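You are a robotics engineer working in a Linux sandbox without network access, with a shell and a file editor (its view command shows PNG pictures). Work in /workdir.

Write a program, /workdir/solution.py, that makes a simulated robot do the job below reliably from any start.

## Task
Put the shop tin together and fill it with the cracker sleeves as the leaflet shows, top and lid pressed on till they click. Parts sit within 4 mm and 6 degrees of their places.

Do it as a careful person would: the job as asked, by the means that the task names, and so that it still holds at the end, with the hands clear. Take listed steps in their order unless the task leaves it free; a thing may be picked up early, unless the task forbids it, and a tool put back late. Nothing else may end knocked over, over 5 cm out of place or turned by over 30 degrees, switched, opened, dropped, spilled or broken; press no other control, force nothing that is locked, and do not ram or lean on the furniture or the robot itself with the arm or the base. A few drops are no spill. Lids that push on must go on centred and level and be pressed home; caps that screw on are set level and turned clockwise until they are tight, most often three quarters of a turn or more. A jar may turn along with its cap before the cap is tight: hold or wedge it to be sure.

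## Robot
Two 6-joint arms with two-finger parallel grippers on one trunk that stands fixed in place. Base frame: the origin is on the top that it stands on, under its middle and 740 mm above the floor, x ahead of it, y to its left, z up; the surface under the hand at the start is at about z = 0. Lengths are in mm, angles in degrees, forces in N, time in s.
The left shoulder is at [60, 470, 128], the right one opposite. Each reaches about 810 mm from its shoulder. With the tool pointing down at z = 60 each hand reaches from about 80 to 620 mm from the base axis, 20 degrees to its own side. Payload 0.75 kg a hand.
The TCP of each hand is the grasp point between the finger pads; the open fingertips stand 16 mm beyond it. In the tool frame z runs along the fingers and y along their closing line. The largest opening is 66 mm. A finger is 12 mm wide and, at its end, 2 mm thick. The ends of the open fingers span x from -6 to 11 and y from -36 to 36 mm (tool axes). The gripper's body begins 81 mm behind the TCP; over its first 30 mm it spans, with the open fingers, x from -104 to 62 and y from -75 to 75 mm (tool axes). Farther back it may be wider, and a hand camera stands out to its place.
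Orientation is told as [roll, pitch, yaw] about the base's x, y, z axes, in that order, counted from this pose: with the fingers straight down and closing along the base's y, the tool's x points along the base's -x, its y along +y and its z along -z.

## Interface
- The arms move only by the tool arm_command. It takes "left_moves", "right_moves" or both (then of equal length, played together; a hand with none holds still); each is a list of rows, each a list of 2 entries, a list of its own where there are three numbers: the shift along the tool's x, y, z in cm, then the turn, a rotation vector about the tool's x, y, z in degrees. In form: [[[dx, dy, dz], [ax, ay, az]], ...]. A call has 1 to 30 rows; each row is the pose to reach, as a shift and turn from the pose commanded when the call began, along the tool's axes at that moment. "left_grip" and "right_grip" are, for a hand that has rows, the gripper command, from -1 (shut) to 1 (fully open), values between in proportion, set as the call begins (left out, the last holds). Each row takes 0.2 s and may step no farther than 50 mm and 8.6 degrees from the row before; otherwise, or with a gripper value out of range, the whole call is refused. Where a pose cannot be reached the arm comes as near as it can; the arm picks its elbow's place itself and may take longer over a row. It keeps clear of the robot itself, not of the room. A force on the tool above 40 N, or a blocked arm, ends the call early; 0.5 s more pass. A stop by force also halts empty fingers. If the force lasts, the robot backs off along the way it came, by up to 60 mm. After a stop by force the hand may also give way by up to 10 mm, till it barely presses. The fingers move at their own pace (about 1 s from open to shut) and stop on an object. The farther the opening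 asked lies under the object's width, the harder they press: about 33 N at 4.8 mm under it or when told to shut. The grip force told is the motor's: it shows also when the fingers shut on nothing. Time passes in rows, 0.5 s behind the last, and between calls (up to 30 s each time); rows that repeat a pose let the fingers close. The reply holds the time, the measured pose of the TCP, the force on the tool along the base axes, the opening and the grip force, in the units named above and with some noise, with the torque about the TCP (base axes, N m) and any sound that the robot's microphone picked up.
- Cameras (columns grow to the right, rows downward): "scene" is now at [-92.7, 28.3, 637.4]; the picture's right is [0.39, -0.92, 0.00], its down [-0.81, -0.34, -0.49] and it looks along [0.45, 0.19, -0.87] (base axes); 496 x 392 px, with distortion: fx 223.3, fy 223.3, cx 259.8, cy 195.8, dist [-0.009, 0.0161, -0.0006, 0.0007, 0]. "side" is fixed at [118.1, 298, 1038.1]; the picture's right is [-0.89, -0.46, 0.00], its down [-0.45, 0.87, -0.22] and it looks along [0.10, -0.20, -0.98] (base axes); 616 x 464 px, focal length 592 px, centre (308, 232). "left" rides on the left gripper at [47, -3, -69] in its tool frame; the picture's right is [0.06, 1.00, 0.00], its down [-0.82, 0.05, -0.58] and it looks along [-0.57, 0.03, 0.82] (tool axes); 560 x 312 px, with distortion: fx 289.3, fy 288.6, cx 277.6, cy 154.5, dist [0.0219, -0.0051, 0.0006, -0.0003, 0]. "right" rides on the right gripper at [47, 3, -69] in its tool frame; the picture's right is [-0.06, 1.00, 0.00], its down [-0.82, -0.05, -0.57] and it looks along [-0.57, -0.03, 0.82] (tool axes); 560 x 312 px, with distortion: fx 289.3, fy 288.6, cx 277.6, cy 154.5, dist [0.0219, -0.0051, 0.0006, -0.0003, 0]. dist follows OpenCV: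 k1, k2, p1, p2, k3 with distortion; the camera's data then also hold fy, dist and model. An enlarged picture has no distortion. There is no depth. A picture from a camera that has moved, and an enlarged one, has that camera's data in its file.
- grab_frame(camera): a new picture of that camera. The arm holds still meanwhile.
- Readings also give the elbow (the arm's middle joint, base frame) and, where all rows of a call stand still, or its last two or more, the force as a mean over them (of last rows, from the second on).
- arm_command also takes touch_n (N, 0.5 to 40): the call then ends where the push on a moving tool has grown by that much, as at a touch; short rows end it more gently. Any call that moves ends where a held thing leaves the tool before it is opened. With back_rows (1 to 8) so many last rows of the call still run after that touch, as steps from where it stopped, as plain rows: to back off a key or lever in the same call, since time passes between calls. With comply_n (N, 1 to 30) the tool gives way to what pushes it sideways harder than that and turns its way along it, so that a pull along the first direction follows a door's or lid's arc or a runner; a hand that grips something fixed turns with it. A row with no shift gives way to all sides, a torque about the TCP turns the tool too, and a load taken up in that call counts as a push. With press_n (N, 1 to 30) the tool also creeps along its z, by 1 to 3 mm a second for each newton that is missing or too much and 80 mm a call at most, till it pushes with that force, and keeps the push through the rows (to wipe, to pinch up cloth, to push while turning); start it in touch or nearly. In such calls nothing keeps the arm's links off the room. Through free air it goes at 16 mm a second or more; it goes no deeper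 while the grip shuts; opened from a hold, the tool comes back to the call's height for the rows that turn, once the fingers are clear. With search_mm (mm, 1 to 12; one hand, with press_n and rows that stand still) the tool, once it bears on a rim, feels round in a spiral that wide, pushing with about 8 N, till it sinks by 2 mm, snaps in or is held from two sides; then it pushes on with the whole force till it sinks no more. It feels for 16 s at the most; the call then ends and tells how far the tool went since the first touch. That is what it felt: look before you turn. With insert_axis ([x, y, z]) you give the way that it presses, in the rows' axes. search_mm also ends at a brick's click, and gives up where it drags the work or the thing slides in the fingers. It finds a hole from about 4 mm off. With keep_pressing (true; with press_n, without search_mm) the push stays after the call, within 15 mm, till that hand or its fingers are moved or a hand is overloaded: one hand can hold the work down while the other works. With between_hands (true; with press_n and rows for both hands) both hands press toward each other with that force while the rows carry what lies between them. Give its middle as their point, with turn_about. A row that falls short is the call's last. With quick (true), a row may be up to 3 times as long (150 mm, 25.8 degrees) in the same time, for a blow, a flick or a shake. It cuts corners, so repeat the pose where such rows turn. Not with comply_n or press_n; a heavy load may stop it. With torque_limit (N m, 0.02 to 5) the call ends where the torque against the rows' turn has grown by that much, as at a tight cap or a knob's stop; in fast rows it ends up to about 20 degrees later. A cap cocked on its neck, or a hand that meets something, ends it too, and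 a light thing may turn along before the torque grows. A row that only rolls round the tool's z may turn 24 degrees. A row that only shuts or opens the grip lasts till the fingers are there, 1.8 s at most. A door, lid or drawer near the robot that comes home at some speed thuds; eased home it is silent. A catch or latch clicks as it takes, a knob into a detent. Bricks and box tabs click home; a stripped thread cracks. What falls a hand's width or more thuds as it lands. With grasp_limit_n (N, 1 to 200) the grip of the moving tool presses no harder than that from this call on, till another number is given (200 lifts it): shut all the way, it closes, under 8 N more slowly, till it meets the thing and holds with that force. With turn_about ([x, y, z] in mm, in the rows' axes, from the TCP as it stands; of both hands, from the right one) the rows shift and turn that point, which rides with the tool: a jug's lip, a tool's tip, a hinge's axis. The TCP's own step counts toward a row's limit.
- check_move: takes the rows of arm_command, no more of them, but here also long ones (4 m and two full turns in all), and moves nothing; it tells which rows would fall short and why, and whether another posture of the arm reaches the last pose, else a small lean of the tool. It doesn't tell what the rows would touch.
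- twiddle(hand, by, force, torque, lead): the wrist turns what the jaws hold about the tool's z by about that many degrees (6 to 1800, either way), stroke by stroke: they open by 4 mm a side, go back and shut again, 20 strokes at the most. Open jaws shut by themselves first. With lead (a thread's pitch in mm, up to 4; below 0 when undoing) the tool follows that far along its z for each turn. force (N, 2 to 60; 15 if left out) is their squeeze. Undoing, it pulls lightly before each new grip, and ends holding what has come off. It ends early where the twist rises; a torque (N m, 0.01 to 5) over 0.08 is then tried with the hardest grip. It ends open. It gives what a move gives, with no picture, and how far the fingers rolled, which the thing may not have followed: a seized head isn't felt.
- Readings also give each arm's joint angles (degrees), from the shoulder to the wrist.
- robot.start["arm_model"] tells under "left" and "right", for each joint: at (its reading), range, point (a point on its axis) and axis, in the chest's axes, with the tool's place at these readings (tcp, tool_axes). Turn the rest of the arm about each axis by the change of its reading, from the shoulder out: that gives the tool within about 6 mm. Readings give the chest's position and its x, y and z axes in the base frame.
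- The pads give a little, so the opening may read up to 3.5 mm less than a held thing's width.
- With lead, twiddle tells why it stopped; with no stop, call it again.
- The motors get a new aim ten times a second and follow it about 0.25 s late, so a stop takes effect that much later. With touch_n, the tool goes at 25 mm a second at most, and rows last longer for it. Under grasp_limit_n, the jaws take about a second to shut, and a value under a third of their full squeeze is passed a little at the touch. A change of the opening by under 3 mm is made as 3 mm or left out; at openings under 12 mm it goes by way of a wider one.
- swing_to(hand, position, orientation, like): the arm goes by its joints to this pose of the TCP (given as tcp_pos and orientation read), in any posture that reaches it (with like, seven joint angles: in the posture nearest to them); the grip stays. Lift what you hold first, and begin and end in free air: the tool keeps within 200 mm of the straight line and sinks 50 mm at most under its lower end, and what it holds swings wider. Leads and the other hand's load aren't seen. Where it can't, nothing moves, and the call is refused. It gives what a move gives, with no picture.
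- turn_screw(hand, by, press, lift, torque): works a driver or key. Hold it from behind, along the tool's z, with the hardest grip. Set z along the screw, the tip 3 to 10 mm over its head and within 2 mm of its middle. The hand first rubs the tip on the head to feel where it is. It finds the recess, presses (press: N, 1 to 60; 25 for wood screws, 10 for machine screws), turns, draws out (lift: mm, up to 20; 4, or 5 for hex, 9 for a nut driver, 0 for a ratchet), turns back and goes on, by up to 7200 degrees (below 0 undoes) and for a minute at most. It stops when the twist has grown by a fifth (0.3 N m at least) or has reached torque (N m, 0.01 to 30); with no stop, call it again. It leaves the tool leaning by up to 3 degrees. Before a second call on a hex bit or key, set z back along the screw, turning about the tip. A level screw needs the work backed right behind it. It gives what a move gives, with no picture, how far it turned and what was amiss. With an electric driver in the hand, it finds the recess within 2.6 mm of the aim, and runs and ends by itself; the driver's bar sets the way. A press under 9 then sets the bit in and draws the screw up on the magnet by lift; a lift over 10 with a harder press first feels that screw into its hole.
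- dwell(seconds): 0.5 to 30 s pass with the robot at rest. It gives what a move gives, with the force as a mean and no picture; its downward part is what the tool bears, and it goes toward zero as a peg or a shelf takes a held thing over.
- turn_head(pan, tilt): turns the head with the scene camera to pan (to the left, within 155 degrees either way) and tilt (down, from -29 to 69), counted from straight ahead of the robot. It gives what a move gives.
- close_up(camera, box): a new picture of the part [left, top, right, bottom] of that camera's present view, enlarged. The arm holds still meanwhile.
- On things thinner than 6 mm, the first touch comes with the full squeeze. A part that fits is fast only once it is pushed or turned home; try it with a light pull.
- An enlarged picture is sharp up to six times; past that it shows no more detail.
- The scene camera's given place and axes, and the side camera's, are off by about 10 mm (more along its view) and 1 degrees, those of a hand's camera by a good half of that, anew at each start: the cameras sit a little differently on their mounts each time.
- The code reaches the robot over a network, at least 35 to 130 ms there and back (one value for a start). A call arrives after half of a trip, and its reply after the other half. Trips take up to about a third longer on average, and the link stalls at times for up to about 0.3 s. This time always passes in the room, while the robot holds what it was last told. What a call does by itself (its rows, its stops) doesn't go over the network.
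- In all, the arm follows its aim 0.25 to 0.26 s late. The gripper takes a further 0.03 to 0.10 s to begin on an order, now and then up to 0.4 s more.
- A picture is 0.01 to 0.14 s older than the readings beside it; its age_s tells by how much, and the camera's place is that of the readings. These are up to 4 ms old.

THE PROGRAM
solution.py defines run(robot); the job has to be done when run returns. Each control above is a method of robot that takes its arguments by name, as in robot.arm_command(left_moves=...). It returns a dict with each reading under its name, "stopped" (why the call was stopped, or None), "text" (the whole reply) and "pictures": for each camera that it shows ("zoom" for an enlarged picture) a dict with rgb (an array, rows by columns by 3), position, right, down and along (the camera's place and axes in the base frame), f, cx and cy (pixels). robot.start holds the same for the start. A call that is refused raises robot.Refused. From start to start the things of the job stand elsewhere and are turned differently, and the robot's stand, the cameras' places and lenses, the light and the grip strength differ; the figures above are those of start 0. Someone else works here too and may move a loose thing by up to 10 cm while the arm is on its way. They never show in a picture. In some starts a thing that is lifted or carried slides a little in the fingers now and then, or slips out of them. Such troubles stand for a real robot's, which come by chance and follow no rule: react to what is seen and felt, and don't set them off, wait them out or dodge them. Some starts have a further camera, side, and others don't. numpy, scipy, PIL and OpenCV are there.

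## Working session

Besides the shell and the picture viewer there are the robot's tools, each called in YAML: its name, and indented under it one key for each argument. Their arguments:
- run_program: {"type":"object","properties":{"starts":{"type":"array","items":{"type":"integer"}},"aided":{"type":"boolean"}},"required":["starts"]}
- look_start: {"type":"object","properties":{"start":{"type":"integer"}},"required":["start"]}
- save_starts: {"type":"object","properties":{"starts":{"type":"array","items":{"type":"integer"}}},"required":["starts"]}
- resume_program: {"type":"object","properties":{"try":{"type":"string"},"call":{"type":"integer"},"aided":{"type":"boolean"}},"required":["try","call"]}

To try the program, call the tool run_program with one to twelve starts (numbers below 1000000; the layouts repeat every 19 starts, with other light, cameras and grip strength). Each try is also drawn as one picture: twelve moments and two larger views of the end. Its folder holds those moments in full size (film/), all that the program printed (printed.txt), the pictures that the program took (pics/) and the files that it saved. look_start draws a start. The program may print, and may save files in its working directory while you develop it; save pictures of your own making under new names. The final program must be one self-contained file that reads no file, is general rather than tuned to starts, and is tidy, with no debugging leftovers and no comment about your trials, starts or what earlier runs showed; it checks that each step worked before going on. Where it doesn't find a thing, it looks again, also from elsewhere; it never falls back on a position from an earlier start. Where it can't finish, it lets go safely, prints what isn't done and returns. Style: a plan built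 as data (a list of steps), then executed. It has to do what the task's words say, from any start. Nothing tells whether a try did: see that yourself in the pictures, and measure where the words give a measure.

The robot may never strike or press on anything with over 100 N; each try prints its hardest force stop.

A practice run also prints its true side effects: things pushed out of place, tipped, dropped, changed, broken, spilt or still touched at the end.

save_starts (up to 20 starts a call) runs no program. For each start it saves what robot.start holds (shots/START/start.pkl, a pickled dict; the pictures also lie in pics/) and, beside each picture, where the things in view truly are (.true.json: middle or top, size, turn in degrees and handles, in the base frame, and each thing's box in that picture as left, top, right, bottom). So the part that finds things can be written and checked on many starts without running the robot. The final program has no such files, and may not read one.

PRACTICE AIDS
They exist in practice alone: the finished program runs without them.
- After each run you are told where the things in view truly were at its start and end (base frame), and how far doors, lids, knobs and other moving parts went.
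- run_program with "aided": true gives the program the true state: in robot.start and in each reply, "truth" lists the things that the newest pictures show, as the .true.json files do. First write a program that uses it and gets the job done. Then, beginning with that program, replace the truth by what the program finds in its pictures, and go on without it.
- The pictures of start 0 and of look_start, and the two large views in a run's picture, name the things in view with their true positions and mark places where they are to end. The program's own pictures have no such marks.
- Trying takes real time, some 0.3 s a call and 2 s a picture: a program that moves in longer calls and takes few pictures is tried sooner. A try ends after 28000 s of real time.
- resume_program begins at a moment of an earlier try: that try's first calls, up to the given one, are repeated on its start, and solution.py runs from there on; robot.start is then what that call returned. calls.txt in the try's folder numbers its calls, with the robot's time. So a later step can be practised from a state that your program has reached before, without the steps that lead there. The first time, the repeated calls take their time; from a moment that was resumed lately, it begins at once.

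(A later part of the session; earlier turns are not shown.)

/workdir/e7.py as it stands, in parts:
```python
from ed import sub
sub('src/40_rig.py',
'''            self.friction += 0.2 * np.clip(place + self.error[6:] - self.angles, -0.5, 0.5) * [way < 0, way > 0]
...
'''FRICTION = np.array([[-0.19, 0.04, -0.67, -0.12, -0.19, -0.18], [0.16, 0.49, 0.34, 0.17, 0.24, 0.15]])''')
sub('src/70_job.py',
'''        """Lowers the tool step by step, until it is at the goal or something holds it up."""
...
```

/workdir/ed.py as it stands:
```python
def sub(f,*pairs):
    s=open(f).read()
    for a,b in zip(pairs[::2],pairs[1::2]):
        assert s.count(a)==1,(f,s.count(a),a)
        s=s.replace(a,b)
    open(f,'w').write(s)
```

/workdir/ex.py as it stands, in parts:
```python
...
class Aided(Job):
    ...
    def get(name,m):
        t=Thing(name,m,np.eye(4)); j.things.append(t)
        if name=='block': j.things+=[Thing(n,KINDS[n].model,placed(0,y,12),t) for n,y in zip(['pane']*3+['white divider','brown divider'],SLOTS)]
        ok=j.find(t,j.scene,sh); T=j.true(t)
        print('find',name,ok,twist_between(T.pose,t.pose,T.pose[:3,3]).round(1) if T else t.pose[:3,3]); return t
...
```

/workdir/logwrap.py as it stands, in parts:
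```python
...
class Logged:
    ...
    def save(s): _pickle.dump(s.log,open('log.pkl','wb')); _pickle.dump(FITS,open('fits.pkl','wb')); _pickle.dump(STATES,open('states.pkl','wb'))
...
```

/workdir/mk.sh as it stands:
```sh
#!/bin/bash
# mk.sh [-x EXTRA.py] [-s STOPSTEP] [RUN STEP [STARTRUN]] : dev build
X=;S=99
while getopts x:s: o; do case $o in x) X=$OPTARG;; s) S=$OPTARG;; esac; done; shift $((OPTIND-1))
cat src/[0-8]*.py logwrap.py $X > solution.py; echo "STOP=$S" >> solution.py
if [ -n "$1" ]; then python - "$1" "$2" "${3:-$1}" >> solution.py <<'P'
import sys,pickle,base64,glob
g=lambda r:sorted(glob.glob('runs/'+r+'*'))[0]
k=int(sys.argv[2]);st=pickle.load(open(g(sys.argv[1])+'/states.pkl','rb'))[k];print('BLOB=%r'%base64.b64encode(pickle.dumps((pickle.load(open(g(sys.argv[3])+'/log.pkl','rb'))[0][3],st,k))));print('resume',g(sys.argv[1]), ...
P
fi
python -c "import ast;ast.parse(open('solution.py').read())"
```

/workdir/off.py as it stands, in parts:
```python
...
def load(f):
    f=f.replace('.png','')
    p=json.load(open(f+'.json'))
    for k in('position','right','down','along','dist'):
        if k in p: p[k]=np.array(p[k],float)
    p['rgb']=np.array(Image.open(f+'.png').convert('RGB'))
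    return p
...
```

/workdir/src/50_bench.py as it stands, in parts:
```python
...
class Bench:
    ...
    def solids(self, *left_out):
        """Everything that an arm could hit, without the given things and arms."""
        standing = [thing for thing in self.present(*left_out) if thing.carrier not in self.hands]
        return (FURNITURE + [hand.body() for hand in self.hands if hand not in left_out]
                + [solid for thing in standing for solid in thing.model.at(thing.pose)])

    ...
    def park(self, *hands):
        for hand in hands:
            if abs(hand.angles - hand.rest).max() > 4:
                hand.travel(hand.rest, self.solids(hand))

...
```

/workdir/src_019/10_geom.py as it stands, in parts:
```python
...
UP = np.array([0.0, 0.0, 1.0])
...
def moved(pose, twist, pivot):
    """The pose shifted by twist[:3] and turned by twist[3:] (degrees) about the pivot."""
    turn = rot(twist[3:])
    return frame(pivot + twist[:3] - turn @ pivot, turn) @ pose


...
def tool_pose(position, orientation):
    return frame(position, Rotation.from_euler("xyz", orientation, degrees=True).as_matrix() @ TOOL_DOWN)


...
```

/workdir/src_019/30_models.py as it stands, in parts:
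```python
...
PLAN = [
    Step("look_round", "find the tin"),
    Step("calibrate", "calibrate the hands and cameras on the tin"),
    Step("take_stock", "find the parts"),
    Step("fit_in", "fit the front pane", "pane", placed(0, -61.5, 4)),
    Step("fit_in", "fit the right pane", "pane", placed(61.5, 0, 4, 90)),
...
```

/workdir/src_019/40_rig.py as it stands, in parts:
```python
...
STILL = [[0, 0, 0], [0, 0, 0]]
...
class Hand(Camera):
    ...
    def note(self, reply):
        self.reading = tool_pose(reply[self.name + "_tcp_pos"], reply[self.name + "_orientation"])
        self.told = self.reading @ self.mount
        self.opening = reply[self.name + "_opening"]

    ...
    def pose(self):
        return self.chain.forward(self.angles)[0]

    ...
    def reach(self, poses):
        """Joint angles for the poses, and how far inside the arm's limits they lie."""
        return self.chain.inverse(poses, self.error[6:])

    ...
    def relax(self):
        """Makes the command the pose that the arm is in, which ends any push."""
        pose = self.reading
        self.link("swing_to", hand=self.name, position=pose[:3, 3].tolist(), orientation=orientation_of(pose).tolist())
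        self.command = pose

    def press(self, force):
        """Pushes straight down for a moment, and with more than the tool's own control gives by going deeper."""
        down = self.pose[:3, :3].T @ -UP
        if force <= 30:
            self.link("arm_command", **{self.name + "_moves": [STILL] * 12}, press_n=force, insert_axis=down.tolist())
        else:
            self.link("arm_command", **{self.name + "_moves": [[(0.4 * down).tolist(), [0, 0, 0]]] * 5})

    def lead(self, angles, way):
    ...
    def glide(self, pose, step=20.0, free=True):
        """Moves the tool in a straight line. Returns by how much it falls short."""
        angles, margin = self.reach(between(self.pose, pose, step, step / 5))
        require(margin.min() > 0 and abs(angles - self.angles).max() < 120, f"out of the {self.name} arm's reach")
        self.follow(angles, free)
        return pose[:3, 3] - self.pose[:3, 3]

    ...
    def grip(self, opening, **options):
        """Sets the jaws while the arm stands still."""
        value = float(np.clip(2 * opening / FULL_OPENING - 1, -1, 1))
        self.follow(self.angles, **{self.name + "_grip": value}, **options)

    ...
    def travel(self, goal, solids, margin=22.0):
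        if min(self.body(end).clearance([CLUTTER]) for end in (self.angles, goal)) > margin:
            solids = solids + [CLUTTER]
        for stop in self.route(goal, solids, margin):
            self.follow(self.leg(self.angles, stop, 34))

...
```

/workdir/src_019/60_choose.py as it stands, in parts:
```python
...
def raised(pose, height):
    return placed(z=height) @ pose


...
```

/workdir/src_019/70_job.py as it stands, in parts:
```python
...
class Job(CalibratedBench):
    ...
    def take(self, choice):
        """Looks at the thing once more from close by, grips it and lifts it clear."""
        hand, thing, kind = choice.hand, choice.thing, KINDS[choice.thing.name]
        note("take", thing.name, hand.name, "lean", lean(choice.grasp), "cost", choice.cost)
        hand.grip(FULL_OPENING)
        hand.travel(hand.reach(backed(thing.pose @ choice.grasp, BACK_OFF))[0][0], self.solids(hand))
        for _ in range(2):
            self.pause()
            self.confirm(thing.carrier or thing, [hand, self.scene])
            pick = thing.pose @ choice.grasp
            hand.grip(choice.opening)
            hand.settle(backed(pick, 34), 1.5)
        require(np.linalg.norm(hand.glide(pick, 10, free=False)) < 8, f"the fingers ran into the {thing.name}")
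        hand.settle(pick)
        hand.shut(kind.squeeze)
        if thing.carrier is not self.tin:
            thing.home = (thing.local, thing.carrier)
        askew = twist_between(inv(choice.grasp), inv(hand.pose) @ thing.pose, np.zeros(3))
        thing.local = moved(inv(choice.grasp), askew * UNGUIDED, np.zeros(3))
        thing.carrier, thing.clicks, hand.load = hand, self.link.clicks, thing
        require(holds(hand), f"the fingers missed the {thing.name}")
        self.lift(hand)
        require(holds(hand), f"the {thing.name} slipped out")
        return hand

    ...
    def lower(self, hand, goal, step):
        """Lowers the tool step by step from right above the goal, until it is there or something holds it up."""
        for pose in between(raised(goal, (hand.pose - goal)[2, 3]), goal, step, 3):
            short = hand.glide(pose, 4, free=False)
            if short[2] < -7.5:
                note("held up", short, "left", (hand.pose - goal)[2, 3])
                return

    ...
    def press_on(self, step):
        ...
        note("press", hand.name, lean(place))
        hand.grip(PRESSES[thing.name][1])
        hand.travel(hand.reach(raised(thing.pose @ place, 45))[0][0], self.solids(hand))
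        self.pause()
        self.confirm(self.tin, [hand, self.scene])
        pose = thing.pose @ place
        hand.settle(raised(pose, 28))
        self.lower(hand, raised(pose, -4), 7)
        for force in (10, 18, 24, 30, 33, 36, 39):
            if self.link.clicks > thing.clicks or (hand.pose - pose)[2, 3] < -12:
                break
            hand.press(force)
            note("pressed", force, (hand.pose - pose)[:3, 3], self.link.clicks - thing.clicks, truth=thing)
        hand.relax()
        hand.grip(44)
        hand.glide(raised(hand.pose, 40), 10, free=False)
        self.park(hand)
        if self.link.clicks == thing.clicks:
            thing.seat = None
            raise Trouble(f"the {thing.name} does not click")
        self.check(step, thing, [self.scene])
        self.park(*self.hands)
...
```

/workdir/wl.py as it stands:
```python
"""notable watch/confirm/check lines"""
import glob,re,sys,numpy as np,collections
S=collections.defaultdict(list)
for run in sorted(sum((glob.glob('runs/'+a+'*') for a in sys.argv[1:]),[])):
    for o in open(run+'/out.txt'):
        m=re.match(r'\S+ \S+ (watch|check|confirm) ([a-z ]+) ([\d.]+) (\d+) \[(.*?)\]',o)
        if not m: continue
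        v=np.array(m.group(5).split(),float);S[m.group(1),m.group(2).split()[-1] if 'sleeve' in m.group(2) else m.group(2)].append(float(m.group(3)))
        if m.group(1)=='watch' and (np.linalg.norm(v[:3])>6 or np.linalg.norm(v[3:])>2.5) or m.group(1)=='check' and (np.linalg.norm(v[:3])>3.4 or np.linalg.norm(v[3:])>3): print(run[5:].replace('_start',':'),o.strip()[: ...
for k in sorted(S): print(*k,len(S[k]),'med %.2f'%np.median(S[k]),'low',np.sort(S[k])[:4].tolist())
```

```bash
cd /workdir; python ev.py 020 | grep -v "snap\|click" | cut -c1-260; python wl.py 020
```

```text
## 020_start1008 832/1134 f311 check lid 0.71 180 [0.1 -0 pane(63.2,-1,0) pane(62.3,1,0) pane(63.4,-1,0) w(-1,0,0;0) b(-1,-1,0;0) g(32,30)=1.0 g(-31,-31)=0.5 p(-31,30)=1.3 p(30,-32)=1.0 top(0,0,131) lid(0,0,163)
## 020_start1009 871/1298 f284 check lid 0.74 181 [0.7 -0 pane(63.3,0,0) pane(62.6,-1,0) pane(62.1,-1,0) w(-1,-0,0;0) b(0,0,0;0) g(30,32)=0.8 g(-30,-32)=0.8 p(-31,31)=0.4 p(31,-32)=0.7 top(0,0,131) lid(0,0,163)
## 020_start1010 862/1255 f294 check lid 0.69 178 [0 -0.2 pane(62.2,0,0) pane(62.2,0,0) pane(62.2,-0,0) w(-1,0,0;0) b(-2,-1,0;0) g(29,31)=1.6 g(-32,-30)=1.5 p(-33,31)=1.7 p(31,-30)=0.6 top(0,0,131) lid(0,0,163)
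## 020_start1011 893/1250 f323 check lid 0.72 179 [-0.7 0 pane(63.1,-1,-0) pane(62.2,1,-0) pane(63.1,0,-0) w(-1,0,-0;-1) b(0,1,-0;0) g(31,31)=0.3 g(-32,-31)=1.2 p(-32,31)=0.9 p(30,-30)=1.3 top(0,0,131) lid(0,0,163)
    516/744 f221 !! None stopped in row 6 (right hand): the held thing left the tool; the commanded pose is now the measured one
    516/744 f221 TROUBLE the right arm was stopped: stopped in row 6 (right hand): the held thing left the tool; the commanded pose is now the measured one
## 020_start1012 851/1213 f296 check lid 0.63 179 [0.4 0. pane(62.0,0,0) pane(62.0,0,0) pane(63.0,-0,0) w(0,-1,0;0) b(0,0,0;1) g(-29,-30)=2.1 g(30,32)=0.8 p(-31,31)=0.6 p(32,-28)=2.6 top(0,0,131) lid(0,0,163)
## 020_start1013 829/1267 f298 check lid 0.74 180 [-0.1 0 pane(63.0,-1,0) pane(63.0,-1,0) pane(63.0,1,0) w(1,-0,0;0) b(1,-1,0;-1) g(31,31)=0.1 g(-32,-30)=1.5 p(-31,32)=1.1 p(32,-32)=1.4 top(0,0,131) lid(0,0,163)
## 020_start1014 928/1325 f302 check lid 0.73 180 [0.7 0. pane(63.2,1,0) pane(63.2,1,0) pane(63.6,0,0) w(-1,1,0;0) b(-0,1,0;0) g(32,32)=1.8 g(-31,-32)=1.0 p(-31,32)=0.6 p(30,-31)=1.3 top(0,0,131) lid(0,0,163)
    508/752 f198 !! None stopped in row 6 (left hand): the held thing left the tool; the commanded pose is now the measured one
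    508/752 f198 TROUBLE the left arm was stopped: stopped in row 6 (left hand): the held thing left the tool; the commanded pose is now the measured one
    840/1202 f278 !! None stopped in row 5 (left hand): the held thing left the tool; the commanded pose is now the measured one
    840/1202 f278 TROUBLE the left arm was stopped: stopped in row 5 (left hand): the held thing left the tool; the commanded pose is now the measured one
## 020_start1015 857/1209 f311 check lid 0.73 180 [0.1 0. pane(62.8,-1,0) pane(62.6,-0,0) pane(62.5,-1,0) w(0,0,0;0) b(-1,-0,0;0) g(31,31)=0.4 g(-32,-31)=1.1 p(30,-30)=1.1 p(-32,32)=1.2 top(0,0,131) lid(0,0,163)
## 020_start1016 917/1324 f309 check lid 0.75 179 [-0.5 - pane(62.4,-1,0) pane(62.5,0,0) pane(62.4,1,0) w(0,0,0;0) b(1,-0,0;0) g(32,33)=2.7 g(-31,-31)=0.5 p(-30,32)=1.1 p(31,-29)=2.1 top(0,0,131) lid(0,0,163)
## 020_start1017 847/1222 f298 check lid 0.7 179 [0 0.3 - pane(61.7,-1,0) pane(62.8,0,0) pane(62.6,1,0) w(0,0,0;0) b(0,0,0;0) g(30,32)=0.9 g(-30,-31)=0.9 p(-31,31)=0.6 p(30,-30)=1.7 top(0,0,131) lid(0,0,163)
    757/1096 f271 TROUBLE the lid is not where it was
020:1008 713/968 f272 watch top 0.37 878 [1.7 0.2 -0.5 0.4 -2.5 -1.4] z 124.03 open 2.2 T- [7.9 4.3 -0.5] tilt 3
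020:1009 516/792 f191 watch pink sleeve 0.68 360 [4.3 2.5 3.5 0 0 0] z 150.87 open 47.5 T- [1.7 4.2 0.7] tilt 1
020:1009 737/1092 f242 watch top 0.38 905 [3.1 -1.9 1 -0.8 0.4 4.7] z 140.23 open 3.3 T- [-0.25 0.01 0.69] tilt 1
020:1010 334/515 f152 check white divider 0.43 367 [0.6 0 4.9 0.9 -2.8 0.1] 2 T- [4.6 -1.1 0] tilt 0
020:1010 371/569 f167 watch brown divider 0.68 348 [4.4 1.3 -2.6 0.6 -2.7 0.1] z 140.91 open 1.8 T- [6.5 0.4 -2.5] tilt 3
020:1010 738/1076 f255 watch top 0.43 722 [-3.2 -3.3 1.2 -0.7 0 -6.3] z 147.39 open 3.1 T- [1.2 -3.8 0.8] tilt 1
020:1011 588/839 f241 check pink sleeve 0.78 437 [0.1 0.6 3.5 0 0 0] 2 T- [-7.4 7 0] tilt 0
020:1011 666/940 f258 check green sleeve 0.86 417 [-0.8 0 3.5 0 0 0] 2 T- [-8.8 7.8 0] tilt 0
020:1011 769/1076 f284 watch top 0.39 781 [0.4 0.4 1.3 0.8 0.1 -3.2] z 149.34 open 2.5 T- [-8.6 6.9 -0.1] tilt 0
020:1013 710/1080 f259 watch top 0.37 923 [-4.3 -3.6 0.1 -0.3 1.2 7.5] z 146.97 open 3 T- [-9.3 -2.7 -0.9] tilt 1
020:1014 301/466 f145 watch white divider 0.65 341 [-8.5 1.9 -3 1.3 5.3 -0.2] z 141.77 open 1.8 T- [2.9 2.3 -2.7] tilt 5
020:1014 765/1095 f258 watch top 0.37 872 [-1.9 -3.4 -3.7 -0.4 0.7 3.6] z 143.3 open 2.1 T- [5.3 -1.7 -5] tilt 0
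020:1015 726/1022 f272 watch top 0.43 822 [-3 -0.9 0.5 0.1 0 4.2] z 146.17 open 2 T- [-2.7 1.7 0.3] tilt 0
020:1016 698/1008 f253 watch green sleeve 0.69 441 [-4.7 -3.9 -3 0.1 0.1 0] z 149.05 open 46.6 T- [-6.1 -3.3 -4] tilt 1
020:1016 784/1125 f270 watch top 0.37 669 [-1.7 -3 2.6 1 -0.5 -7.8] z 148.92 open 2.9 T- [-2.8 -4.8 2.6] tilt 1
020:1016 865/1246 f294 watch lid 0.64 298 [5.1 -4.2 0.9 0.8 0.2 0] z 176.89 open 23.8 T- [3.8 -5.9 2] tilt 1
020:1017 692/1004 f251 watch top 0.35 946 [-2.3 -3.2 1.7 0 0.7 4.1] z 148.12 open 3.2 T- [-1.9 -3.9 0.5] tilt 1
check brown divider 10 med 0.53 low [0.4, 0.41, 0.48, 0.5]
check lid 20 med 0.70 low [0.58, 0.58, 0.63, 0.64]
check pane 43 med 0.28 low [0.2, 0.2, 0.21, 0.21]
check sleeve 40 med 0.78 low [0.71, 0.72, 0.72, 0.73]
check top 20 med 0.44 low [0.35, 0.37, 0.37, 0.38]
check white divider 11 med 0.56 low [0.38, 0.43, 0.5, 0.51]
confirm block 100 med 0.54 low [0.4, 0.4, 0.4, 0.42]
confirm lid 24 med 0.53 low [0.04, 0.47, 0.47, 0.48]
confirm sleeve 84 med 0.75 low [0.49, 0.52, 0.53, 0.55]
confirm tin 351 med 0.47 low [0.3, 0.31, 0.32, 0.32]
confirm top 20 med 0.39 low [0.34, 0.35, 0.35, 0.35]
watch brown divider 30 med 0.62 low [0.52, 0.52, 0.53, 0.54]
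watch lid 30 med 0.62 low [0.52, 0.54, 0.55, 0.55]
watch pane 90 med 0.48 low [0.3, 0.32, 0.32, 0.33]
watch sleeve 120 med 0.72 low [0.6, 0.6, 0.61, 0.61]
watch top 31 med 0.38 low [0.32, 0.33, 0.33, 0.35]
watch white divider 30 med 0.68 low [0.56, 0.56, 0.58, 0.59]
```

```bash
cd /workdir && python - <<'E'
import glob,re,collections,pickle,numpy as np
for run in sorted(glob.glob('runs/015*')+glob.glob('runs/019*')+glob.glob('runs/020*')):
    try: O=open(run+'/out.txt').read().split('\n')
    except: continue
    res=[];cur=None
    for o in O:
        m=re.match(r'\S+ \S+ press (\w+) ([\d.]+)',o)
        if m: res.append([m.group(1)[0]+m.group(2)])
        m=re.match(r'\S+ \S+ pressed (\d+) \[(.*?)\] (\d+)',o)
        if m: res[-1].append(m.group(1))
    print(run[5:].replace('_start',':'),[(r[0],r[-1]) for r in res],end='; ')
E
```

```text
015:10 [('r0', '18'), ('r12', '24')]; 015:11 [('r0', '24'), ('r0', '24')]; 015:12 [('l0', '18'), ('l0', '24')]; 015:13 [('r12', '18'), ('r12', '18')]; 015:14 [('l0', '24'), ('l0', '18')]; 015:15 [('r0', '24'), ('r0', '18')]; 015:16 [('l0', '10'), ('l0', '18')]; 015:17 [('r12', '18'), ('r12', '18')]; 015:18 [('l0', '18'), ('r12', '30')]; 015:4 []; 015:7 []; 019:1000 [('l0', '30'), ('l0', '24')]; 019:1001 [('r12', '24'), ('r12', '18')]; 019:1002 [('l0', '18'), ('l0', '18')]; 019:1003 [('r0', '18'), ('r0', '18')]; 019:1004 [('l0', '24'), ('l0', '18')]; 019:1005 [('r12', '24'), ('r12', '18')]; 019:1006 [('l0', '24'), ('r12', '24')]; 019:1007 [('l0', '18'), ('l0', '18')]; 019:4 [('l0', '24'), ('l0', '24')]; 019:7 [('l0', '30'), ('l0', '18')]; 020:1008 [('l12', '24'), ('l12', '24')]; 020:1009 [('l24', '18'), ('l24', '24')]; 020:1010 [('l0', '18'), ('l0', '18')]; 020:1011 [('l0', '18'), ('l0', '18')]; 020:1012 [('r0', '18'), ('r0', '24')];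 020:1013 [('r0', '24'), ('r0', '24')]; 020:1014 [('l0', '18'), ('l0', '18')]; 020:1015 [('r12', '18'), ('r12', '24')]; 020:1016 [('l0', '18'), ('l0', '24')]; 020:1017 [('r0', '24'), ('r12', '24')]; 
```

```bash
cd /workdir && python - <<'E'
import glob,re,pickle,numpy as np
for run in sorted(glob.glob('runs/015*')+glob.glob('runs/019*')+glob.glob('runs/020*')):
    try: L=pickle.load(open(run+'/log.pkl','rb'))
    except: continue
    for k,l in enumerate(L):
        if 'left the tool' in str(l[3].get('stopped')):
            s='left' if 'left hand' in l[3]['stopped'] else 'right'
            print(run[5:],[(x[1][:3],len(x[2].get(s+'_moves',[])),round(x[3]['clock'],1),round(x[3][s+'_tcp_pos'][2]),x[3][s+'_opening']) for x in L[k-2:k+2]],l[3].get('heard'))
E
```

```text
015_start12 [('dwe', 0, 259.0, 129, 1.9), ('arm', 7, 260.9, 159, 1.9), ('arm', 10, 263.2, 271, 0.0), ('dwe', 0, 264.8, 271, 0.0)] None
020_start1011 [('dwe', 0, 739.7, 125, 47.4), ('arm', 7, 741.6, 153, 47.4), ('arm', 10, 744.2, 243, 22.0), ('dwe', 0, 745.7, 243, 0.0)] None
020_start1014 [('dwe', 0, 749.6, 122, 47.4), ('dwe', 0, 750.6, 122, 47.4), ('arm', 7, 752.8, 156, 31.1), ('dwe', 0, 754.3, 156, 4.4)] None
020_start1014 [('dwe', 0, 1198.6, 36, 24.4), ('arm', 7, 1200.6, 66, 24.4), ('arm', 11, 1202.6, 145, 0.0), ('dwe', 0, 1204.2, 146, 0.0)] None
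```

```bash
cd /workdir && python - <<'E'
import glob,re,pickle,numpy as np
L=pickle.load(open('runs/019_start1000/log.pkl','rb'))
ks=[k for k,l in enumerate(L) if 'press_n' in l[2]]
for k in range(ks[0]-2,ks[3]+4):
    l=L[k];s='left';print(l[1],l[2].get('press_n'),l[3]['clock'],l[3][s+'_tcp_pos'],l[3][s+'_force'],l[3].get('heard'))
print(L[ks[2]][3]['text'][:900])
E
```

```text
arm_command None 1125.8 [233.2, 21.1, 163.2] [4.0, -6.5, 4.4] None
arm_command None 1127.4 [232.4, 20.2, 159.9] [2.2, -8.9, 9.6] None
arm_command 10 1130.5 [232.5, 19.7, 159.4] [3.7, -10.1, 14.9] None
arm_command 18 1133.5 [232.7, 19.4, 159.0] [1.2, -5.7, 21.5] None
arm_command 24 1136.5 [232.8, 18.9, 158.5] [2.1, -5.8, 28.3] None
arm_command 30 1139.6 [232.7, 18.6, 157.2] [1.1, -2.5, 35.2] snap
swing_to None 1140.5 [232.6, 18.6, 157.4] [-0.3, 0.6, 7.4] None
arm_command None 1141.9 [232.6, 17.8, 156.4] [2.8, -6.6, 0.8] None
arm_command None 1144.1 [232.9, 16.8, 198.0] [-0.7, 0.3, -5.3] None
clock: 1136.5
left_tcp_pos: [232.8, 18.9, 158.5]
left_orientation: [-2.4, -3.9, -62.5]
left_force: [2.1, -5.8, 28.3]
left_mean force: [2.09, -4.8, 28.24]
left_torque: [0.57, 0.15, 0.01]
left_opening: 64.4
left_grip_force: 0.1
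left_joint angles: [68.2, 22.5, 0.0, 72.2, 2.0, 81.2, 5.4]
left_elbow: [123.0, 312.1, 381.9]
right_tcp_pos: [240.1, -442.5, 298.1]
right_orientation: [-1.7, -3.1, -1.6]
right_force: [2.0, -0.2, 0.5]
right_mean force: [1.99, 0.47, 0.4]
right_torque: [0.0, -0.02, 0.04]
right_opening: 14.1
right_grip_force: 0.1
right_joint angles: [11.2, -33.2, 0.0, 106.6, -2.4, 104.0, 12.2]
right_elbow: [-52.0, -492.1, 412.1]
left joints allow a turn about the tool's z of: [180.0, -170.0]
chest position: [0.0, -0.0, 127.9]
chest axes: [[1.0, 0.0, 0.0002], [0.0, 1.0, 0.0], [-0.0002, 0.0, 1.0]]
head pan, tilt: [0.0, 55.1]
```

```bash
cd /workdir && cat > ex_press.py <<'E'

def run(robot):
    global R
    R=Logged(robot);j=Job(R)
    try:
        for h in j.hands: h.relax()
        j.park(*j.hands)
        h=j.hands[0]
        spots=[(x,y) for x in range(150,330,20) for y in range(250,480,20)]
        spot=max(spots,key=lambda s:min(np.hypot(*(np.array(t['centre'][:2])-s)) for t in robot.start['truth']))
        h.grip(30)
        P=tool_pose([*spot,60],[0,0,0])
        h.travel(h.reach(raised(P,150))[0][0],j.solids(h));h.glide(P)
        j.lower(h,raised(P,-60),7)
        for f in (10,30,33,36,39,42,45,48,51):
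            h.press(f);r=R.log[-1][3]
            print(f,r['left_tcp_pos'],r['left_force'],r.get('left_mean force'),r['stopped'])
        h.relax();h.glide(raised(h.pose,60))
    finally: R.save()
E
./mk.sh -x ex_press.py
```

```text
(no output)
```

run_program:
  starts: [3,5]
  aided: true

```text
start 3: the program crashed; ended at 26 s after 14 calls; force stops 0; side effects: none; picture: runs/021_start3/film.png
truly, at the start (base frame, mm): blue shop tin middle [215.0, 5.0, 58.0], turned 101.0 degrees; clear pane middle [148.0, 201.0, 74.0], turned -97.0 degrees; clear pane middle [193.0, 195.0, 74.0], turned -97.0 degrees; clear pane middle [237.0, 190.0, 74.0], turned -97.0 degrees; white divider middle [280.0, 184.0, 62.0], turned -97.0 degrees; brown divider middle [324.0, 179.0, 62.0], turned -97.0 degrees; green cracker sleeve middle [457.0, 115.0, 63.0], turned -1.0 degrees; green cracker sleeve middle [435.0, 1.0, 63.0], turned 128.0 degrees; pink cracker sleeve middle [460.0, -110.0, 63.0], turned -108.0 degrees; pink cracker sleeve middle [605.0, -233.0, 63.0], turned 8.0 degrees; blue tin top middle [253.0, -185.0, 26.0], turned -171.0 degrees; red tin lid middle [449.0, 313.0, 20.0], turned 158.0 degrees; slotted block middle [235.0, 190.0, 17.0], turned -97.0 degrees; small green cracker middle [356.0, -335.0, 14.0], turned -20.0 degrees; small green cracker middle [271.0, -335.0, 14.0], turned -90.0 degrees; small green cracker middle [441.0, -335.0, 14.0], turned 50.0 degrees
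truly, at the end (base frame, mm): blue shop tin middle [215.0, 5.0, 58.0], turned 101.0 degrees; clear pane middle [148.0, 201.0, 74.0], turned -97.0 degrees; clear pane middle [193.0, 195.0, 74.0], turned -97.0 degrees; clear pane middle [237.0, 190.0, 74.0], turned -97.0 degrees; white divider middle [280.0, 184.0, 62.0], turned -97.0 degrees; brown divider middle [324.0, 179.0, 62.0], turned -97.0 degrees; green cracker sleeve middle [457.0, 115.0, 63.0], turned -1.0 degrees; green cracker sleeve middle [435.0, 1.0, 63.0], turned 128.0 degrees; pink cracker sleeve middle [460.0, -110.0, 63.0], turned -108.0 degrees; pink cracker sleeve middle [605.0, -233.0, 63.0], turned 8.0 degrees; blue tin top middle [253.0, -185.0, 26.0], turned -171.0 degrees; red tin lid middle [449.0, 313.0, 20.0], turned 158.0 degrees; white piston middle [181.0, 705.0, 52.0], turned -90.0 degrees; bamboo post middle [228.0, -558.0, 69.0], turned -90.0 degrees; slotted block middle [235.0, 190.0, 17.0], turned -97.0 degrees; small yellow cracker middle [271.0, -421.0, 14.0], turned -60.0 degrees
Traceback (most recent call last):
  File "solution.py", line 1819, in run
    j.lower(h,raised(P,-60),7)
    ~~~~~~~^^^^^^^^^^^^^^^^^^^
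  File "solution.py", line 1557, in lower
    short = hand.glide(pose, 4, free=False)
  File "solution.py", line 933, in glide
    self.follow(angles, free)
    ~~~~~~~~~~~^^^^^^^^^^^^^^
  File "solution.py", line 924, in follow
    self.send(poses[1:] + poses[-1:] * 3, **options)
    ~~~~~~~~~^^^^^^^^^^^^^^^^^^^^^^^^^^^^^^^^^^^^^^^
  File "solution.py", line 895, in send
    raise Trouble(f"the {self.name} arm was stopped: {reply['stopped'] or 'out of reach'}")
<run_path>.Trouble: the left arm was stopped: out of reach

start 5: the program crashed; ended at 28 s after 15 calls; force stops 1, the hardest at 58 N; side effects: none; picture: runs/021_start5/film.png
truly, at the start (base frame, mm): blue shop tin middle [220.0, -40.0, 58.0], turned -91.0 degrees; clear pane middle [114.0, 117.0, 74.0], turned -93.0 degrees; clear pane middle [159.0, 115.0, 74.0], turned -93.0 degrees; clear pane middle [204.0, 113.0, 74.0], turned -93.0 degrees; white divider middle [247.0, 111.0, 62.0], turned -93.0 degrees; brown divider middle [292.0, 109.0, 62.0], turned -93.0 degrees; green cracker sleeve middle [402.0, -41.0, 63.0], turned -68.0 degrees; green cracker sleeve middle [382.0, -121.0, 63.0], turned 11.0 degrees; pink cracker sleeve middle [353.0, -262.0, 63.0], turned 12.0 degrees; pink cracker sleeve middle [552.0, -297.0, 63.0], turned -33.0 degrees; blue tin top middle [160.0, -237.0, 26.0], turned 21.0 degrees; red tin lid middle [86.0, 286.0, 20.0], turned 115.0 degrees; slotted block middle [202.0, 113.0, 17.0], turned -93.0 degrees; tin leaflet middle [582.0, 98.0, 133.0], turned -87.0 degrees; small green cracker middle [306.0, -385.0, 14.0], turned -20.0 degrees; small green cracker middle [391.0, -385.0, 14.0], turned 50.0 degrees
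truly, at the end (base frame, mm): blue shop tin middle [220.0, -40.0, 58.0], turned -91.0 degrees; clear pane middle [114.0, 117.0, 74.0], turned -93.0 degrees; clear pane middle [159.0, 115.0, 74.0], turned -93.0 degrees; clear pane middle [204.0, 113.0, 74.0], turned -93.0 degrees; white divider middle [247.0, 111.0, 62.0], turned -93.0 degrees; brown divider middle [292.0, 109.0, 62.0], turned -93.0 degrees; green cracker sleeve middle [402.0, -41.0, 63.0], turned -68.0 degrees; green cracker sleeve middle [382.0, -121.0, 63.0], turned 11.0 degrees; pink cracker sleeve middle [353.0, -262.0, 63.0], turned 12.0 degrees; pink cracker sleeve middle [552.0, -297.0, 63.0], turned -33.0 degrees; blue tin top middle [160.0, -237.0, 26.0], turned 21.0 degrees; red tin lid middle [86.0, 286.0, 20.0], turned 115.0 degrees; piston board middle [321.0, 715.0, 8.0], turned -90.0 degrees; white piston middle [131.0, 655.0, 52.0], turned -90.0 degrees; barrel board middle [211.0, 715.0, 8.0], turned -90.0 degrees; small yellow cracker middle [221.0, -471.0, 14.0], turned -60.0 degrees
Traceback (most recent call last):
  File "solution.py", line 1819, in run
    j.lower(h,raised(P,-60),7)
    ~~~~~~~^^^^^^^^^^^^^^^^^^^
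  File "solution.py", line 1557, in lower
    short = hand.glide(pose, 4, free=False)
  File "solution.py", line 933, in glide
    self.follow(angles, free)
    ~~~~~~~~~~~^^^^^^^^^^^^^^
  File "solution.py", line 924, in follow
    self.send(poses[1:] + poses[-1:] * 3, **options)
    ~~~~~~~~~^^^^^^^^^^^^^^^^^^^^^^^^^^^^^^^^^^^^^^^
  File "solution.py", line 895, in send
    raise Trouble(f"the {self.name} arm was stopped: {reply['stopped'] or 'out of reach'}")
<run_path>.Trouble: the left arm was stopped: stopped in row 4 (left hand): the force on the tool passed its limit at 58 N (the readings are from after the stop); the commanded pose is now the measured one
```

```bash
cd /workdir && python - <<'E'
import pickle,re
for r in ('3','5'):
    L=pickle.load(open('runs/021_start%s/log.pkl'%r,'rb'))
    for l in L[-6:]:
        s='left';print(l[1],l[3]['clock'],l[3][s+'_tcp_pos'],l[3][s+'_force'],l[3][s+'_joint angles'])
    print([x for x in L[-1][3]['text'].split('\n') if 'reach' in x or 'stop' in x])
E
```

```text
arm_command 18.8 [210.0, 470.0, 44.6] [0.0, -1.6, 4.7] [-0.3, -29.0, 0.0, 154.7, 0.3, 54.4, -0.4]
arm_command 20.4 [209.3, 469.9, 39.4] [0.9, 2.3, 6.0] [0.2, -28.4, 0.0, 155.5, -0.2, 52.8, 0.4]
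arm_command 21.9 [208.9, 470.3, 32.5] [0.5, -2.1, 4.8] [0.1, -27.0, 0.0, 156.3, -0.2, 50.7, 0.4]
arm_command 23.5 [208.9, 470.4, 24.9] [0.2, 0.9, 5.7] [0.1, -25.4, 0.0, 157.2, -0.2, 48.2, 0.3]
arm_command 25.1 [208.4, 470.4, 18.1] [0.0, 1.2, 5.7] [0.1, -24.0, 0.0, 158.0, -0.2, 46.0, 0.3]
arm_command 26.0 [208.1, 470.4, 17.1] [1.4, 0.8, 6.1] [0.1, -23.8, 0.0, 158.2, -0.2, 45.6, 0.3]
["left hand out of reach, approached as far as the arm can: row 2 (row 2: the arm would meet the robot's body; short by 4.0 mm and 0.0 degrees)"]
arm_command 20.3 [310.6, 470.2, 39.5] [0.0, -1.0, 4.6] [-0.1, -7.2, 0.0, 137.4, 0.1, 49.8, -0.2]
arm_command 21.9 [310.5, 469.9, 33.3] [0.9, 0.2, 5.5] [0.0, -6.3, 0.0, 138.0, 0.1, 48.3, -0.1]
arm_command 23.5 [309.7, 469.9, 27.0] [0.1, 0.1, 5.9] [-0.1, -5.3, 0.0, 138.6, 0.1, 46.8, -0.2]
arm_command 25.1 [310.1, 470.1, 20.0] [0.6, -0.1, 5.4] [-0.1, -4.2, 0.0, 139.1, 0.1, 45.1, -0.2]
arm_command 26.6 [310.2, 470.1, 16.4] [-3.9, 1.6, 23.1] [0.0, -3.6, 0.0, 139.4, 0.1, 44.1, -0.2]
arm_command 28.0 [310.2, 470.1, 16.5] [-4.3, 0.4, 1.8] [-0.1, -3.7, 0.0, 139.5, 0.2, 44.1, -0.4]
['stops so far: 1, the hardest at 58 N', 'stopped in row 4 (left hand): the force on the tool passed its limit at 58 N (the readings are from after the stop); the commanded pose is now the measured one']
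```

```bash
cd /workdir && python - <<'E'
from ed import sub
sub('src/70_job.py','hand.glide(pick, 10, free=False)','hand.glide(pick, 4, free=False)')
sub('ex_press.py','h.grip(30)','spot=(520,470);h.grip(30)')
E
./mk.sh -x ex_press.py
```

```text
(no output)
```

run_program:
  starts: [5]
  aided: true

```text
start 5: the program ran to its end; ended at 47 s after 26 calls; force stops 2, the hardest at 48 N; side effects: none; picture: runs/022_start5/film.png
truly, at the start (base frame, mm): blue shop tin middle [220.0, -40.0, 58.0], turned -91.0 degrees; clear pane middle [114.0, 117.0, 74.0], turned -93.0 degrees; clear pane middle [159.0, 115.0, 74.0], turned -93.0 degrees; clear pane middle [204.0, 113.0, 74.0], turned -93.0 degrees; white divider middle [247.0, 111.0, 62.0], turned -93.0 degrees; brown divider middle [292.0, 109.0, 62.0], turned -93.0 degrees; green cracker sleeve middle [402.0, -41.0, 63.0], turned -68.0 degrees; green cracker sleeve middle [382.0, -121.0, 63.0], turned 11.0 degrees; pink cracker sleeve middle [353.0, -262.0, 63.0], turned 12.0 degrees; pink cracker sleeve middle [552.0, -297.0, 63.0], turned -33.0 degrees; blue tin top middle [160.0, -237.0, 26.0], turned 21.0 degrees; red tin lid middle [86.0, 286.0, 20.0], turned 115.0 degrees; slotted block middle [202.0, 113.0, 17.0], turned -93.0 degrees; tin leaflet middle [582.0, 98.0, 133.0], turned -87.0 degrees; small green cracker middle [306.0, -385.0, 14.0], turned -20.0 degrees; small green cracker middle [391.0, -385.0, 14.0], turned 50.0 degrees
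truly, at the end (base frame, mm): blue shop tin middle [220.0, -40.0, 58.0], turned -91.0 degrees; clear pane middle [114.0, 117.0, 74.0], turned -93.0 degrees; clear pane middle [159.0, 115.0, 74.0], turned -93.0 degrees; clear pane middle [204.0, 113.0, 74.0], turned -93.0 degrees; white divider middle [247.0, 111.0, 62.0], turned -93.0 degrees; brown divider middle [292.0, 109.0, 62.0], turned -93.0 degrees; green cracker sleeve middle [402.0, -41.0, 63.0], turned -68.0 degrees; green cracker sleeve middle [382.0, -121.0, 63.0], turned 11.0 degrees; pink cracker sleeve middle [353.0, -262.0, 63.0], turned 12.0 degrees; pink cracker sleeve middle [552.0, -297.0, 63.0], turned -33.0 degrees; blue tin top middle [160.0, -237.0, 26.0], turned 21.0 degrees; red tin lid middle [86.0, 286.0, 20.0], turned 115.0 degrees; small yellow cracker middle [221.0, -471.0, 14.0], turned -60.0 degrees; small green cracker middle [221.0, -385.0, 14.0], turned -90.0 degrees; bamboo post middle [178.0, -608.0, 69.0], turned -90.0 degrees; small yellow cracker middle [306.0, -471.0, 14.0], turned 10.0 degrees
10 [519.9, 469.8, 16.5] [-7.7, 0.3, 14.3] [-6.9, 0.25, 13.87] None
30 [520.0, 469.8, 16.6] [3.4, 0.8, 4.1] [-9.03, 0.41, 26.73] stopped in row 5 (left hand): the force on the tool passed its limit at 45 N (the readings are from after the stop); the commanded pose is now the measured one
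33 [519.9, 469.9, 16.6] [1.5, 0.4, 10.1] [2.18, 0.1, 9.88] None
36 [520.0, 469.8, 16.5] [-3.0, 0.5, 14.4] [-3.33, 0.04, 14.23] None
39 [520.0, 469.8, 16.4] [-5.7, 1.0, 21.5] [-5.71, 0.09, 20.92] None
42 [520.0, 469.8, 16.4] [-8.6, 0.3, 23.8] [-8.52, 0.43, 24.52] None
45 [520.0, 469.8, 16.3] [-11.9, -0.3, 29.5] [-11.99, 0.66, 29.33] None
48 [519.9, 469.8, 16.3] [-13.5, 1.1, 34.0] [-13.41, 0.72, 34.59] None
51 [520.0, 469.8, 16.8] [2.3, -0.4, 5.0] None stopped in row 2 (left hand): the force on the tool passed its limit at 48 N (the readings are from after the stop); the commanded pose is now the measured one
```

```bash
cd /workdir && python - <<'E'
from ed import sub
sub('src/40_rig.py','''    def press(self, force):
        """Pushes straight down for a moment, and with more than the tool's own control gives by going deeper."""
        down = self.pose[:3, :3].T @ -UP
        if force <= 30:
            self.link("arm_command", **{self.name + "_moves": [STILL] * 12}, press_n=force, insert_axis=down.tolist())
        else:
            self.link("arm_command", **{self.name + "_moves": [[(0.4 * down).tolist(), [0, 0, 0]]] * 5})
''','''    def press(self):
        """Pushes straight down, harder for each item asked for: under force control first, then till it overloads."""
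        down, moves = self.pose[:3, :3].T @ -UP, self.name + "_moves"
        for force in (10, 18, 24, 30):
            yield self.link("arm_command", **{moves: [STILL] * 12}, press_n=force, insert_axis=down.tolist())
        for _ in range(12):
            reply = self.link("arm_command", **{moves: [[(0.3 * down).tolist(), [0, 0, 0]]] * 5})
            yield reply
            if reply["stopped"]:
                return
''')
sub('src/70_job.py','''        for force in (10, 18, 24, 30, 33, 36, 39):
            if self.link.clicks > thing.clicks or (hand.pose - pose)[2, 3] < -12:
                break
            hand.press(force)
            note("pressed", force, (hand.pose - pose)[:3, 3], self.link.clicks - thing.clicks, truth=thing)
''','''        hand.press(until=lambda: self.link.clicks > thing.clicks or (hand.pose - pose)[2, 3] < -12)
''')
sub('src/40_rig.py','''    def press(self):
        """Pushes straight down, harder for each item asked for: under force control first, then till it overloads."""
        down, moves = self.pose[:3, :3].T @ -UP, self.name + "_moves"
        for force in (10, 18, 24, 30):
            yield self.link("arm_command", **{moves: [STILL] * 12}, press_n=force, insert_axis=down.tolist())
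        for _ in range(12):
            reply = self.link("arm_command", **{moves: [[(0.3 * down).tolist(), [0, 0, 0]]] * 5})
            yield reply
            if reply["stopped"]:
                return
''','''    def press(self, until):
        """Pushes straight down, harder and harder: with set forces first, then by aiming deeper, up to an overload."""
        down, moves = self.pose[:3, :3].T @ -UP, self.name + "_moves"
        for force in (10, 18, 24, 30):
            if not until():
                self.link("arm_command", **{moves: [STILL] * 12}, press_n=force, insert_axis=down.tolist())
                note("pressed", force, self.pose[:3, 3], self.link.clicks)
        for _ in range(12):
            if until() or self.link("arm_command", **{moves: [[(0.3 * down).tolist(), [0, 0, 0]]] * 5})["stopped"]:
                break
''')
E
cat > mv.py <<'E'
"""things that jumped on the table between two truths"""
import glob,pickle,sys,numpy as np
for run in sorted(sum((glob.glob('runs/'+a+'*') for a in sys.argv[1:]),[])):
    try: L=pickle.load(open(run+'/log.pkl','rb'))
    except: continue
    seen={};out=[]
    for l in L:
        for t in l[3].get('truth') or []:
            n=t['name']
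            if not any(w in n for w in('shop tin','tin top','tin lid','slotted','sleeve')): continue
            c=np.array(t['centre']);z0={'tin':58,'top':26,'lid':20,'block':17,'sleeve':63}[n.split()[-1]]
            if abs(c[2]-z0)>1.1: continue
            S=seen.setdefault(n,[])
            if not S or min(np.linalg.norm(c-s) for s in S)>8:
                S.append(c)
                if len(S)>1+('sleeve' in n): out.append((n.split()[-1],round(l[3]['clock']),int(min(np.linalg.norm(c-s) for s in S[:-1]))))
    if out: print(run[5:],out)
E
python mv.py 013 014 015 019 020
```

```text
013_start1 [('lid', 1268, 68)]
014_start5 [('top', 1263, 62)]
014_start9 [('top', 1338, 8)]
015_start17 [('top', 1202, 99)]
019_start1005 [('lid', 1084, 54)]
020_start1014 [('lid', 1203, 10)]
020_start1017 [('lid', 1096, 53)]
```

```bash
cd /workdir && cat > ex_shift.py <<'E'

_c3=Job.carry_out
def _carry3(j,step):
    k=[s is step for s in PLAN].index(True)
    rng=np.random.default_rng([k,int(abs(R.start['left_tcp_pos'][0])*10)])
    def shift(t,turn=25):
        a=rng.uniform(0,6.28);d=rng.uniform(15,100);tw=np.array([d*np.cos(a),d*np.sin(a),0,0,0,rng.uniform(-turn,turn)])
        t.local=moved(t.local,tw,t.local[:3,3]);note('SHIFT',t.name,tw[[0,1,5]])
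    if k>=3:
        if rng.random()<.35: shift(j.tin)
        elif k<8 and rng.random()<.5: shift(j.block)
        elif 8<=k<12 and rng.random()<.6:
            for t in j.things:
                if t.name==step.kind and t.seat is None: shift(t)
    return _c3(j,step)
Job.carry_out=_carry3
E
./mk.sh -x ex_shift.py
```

```text
(no output)
```

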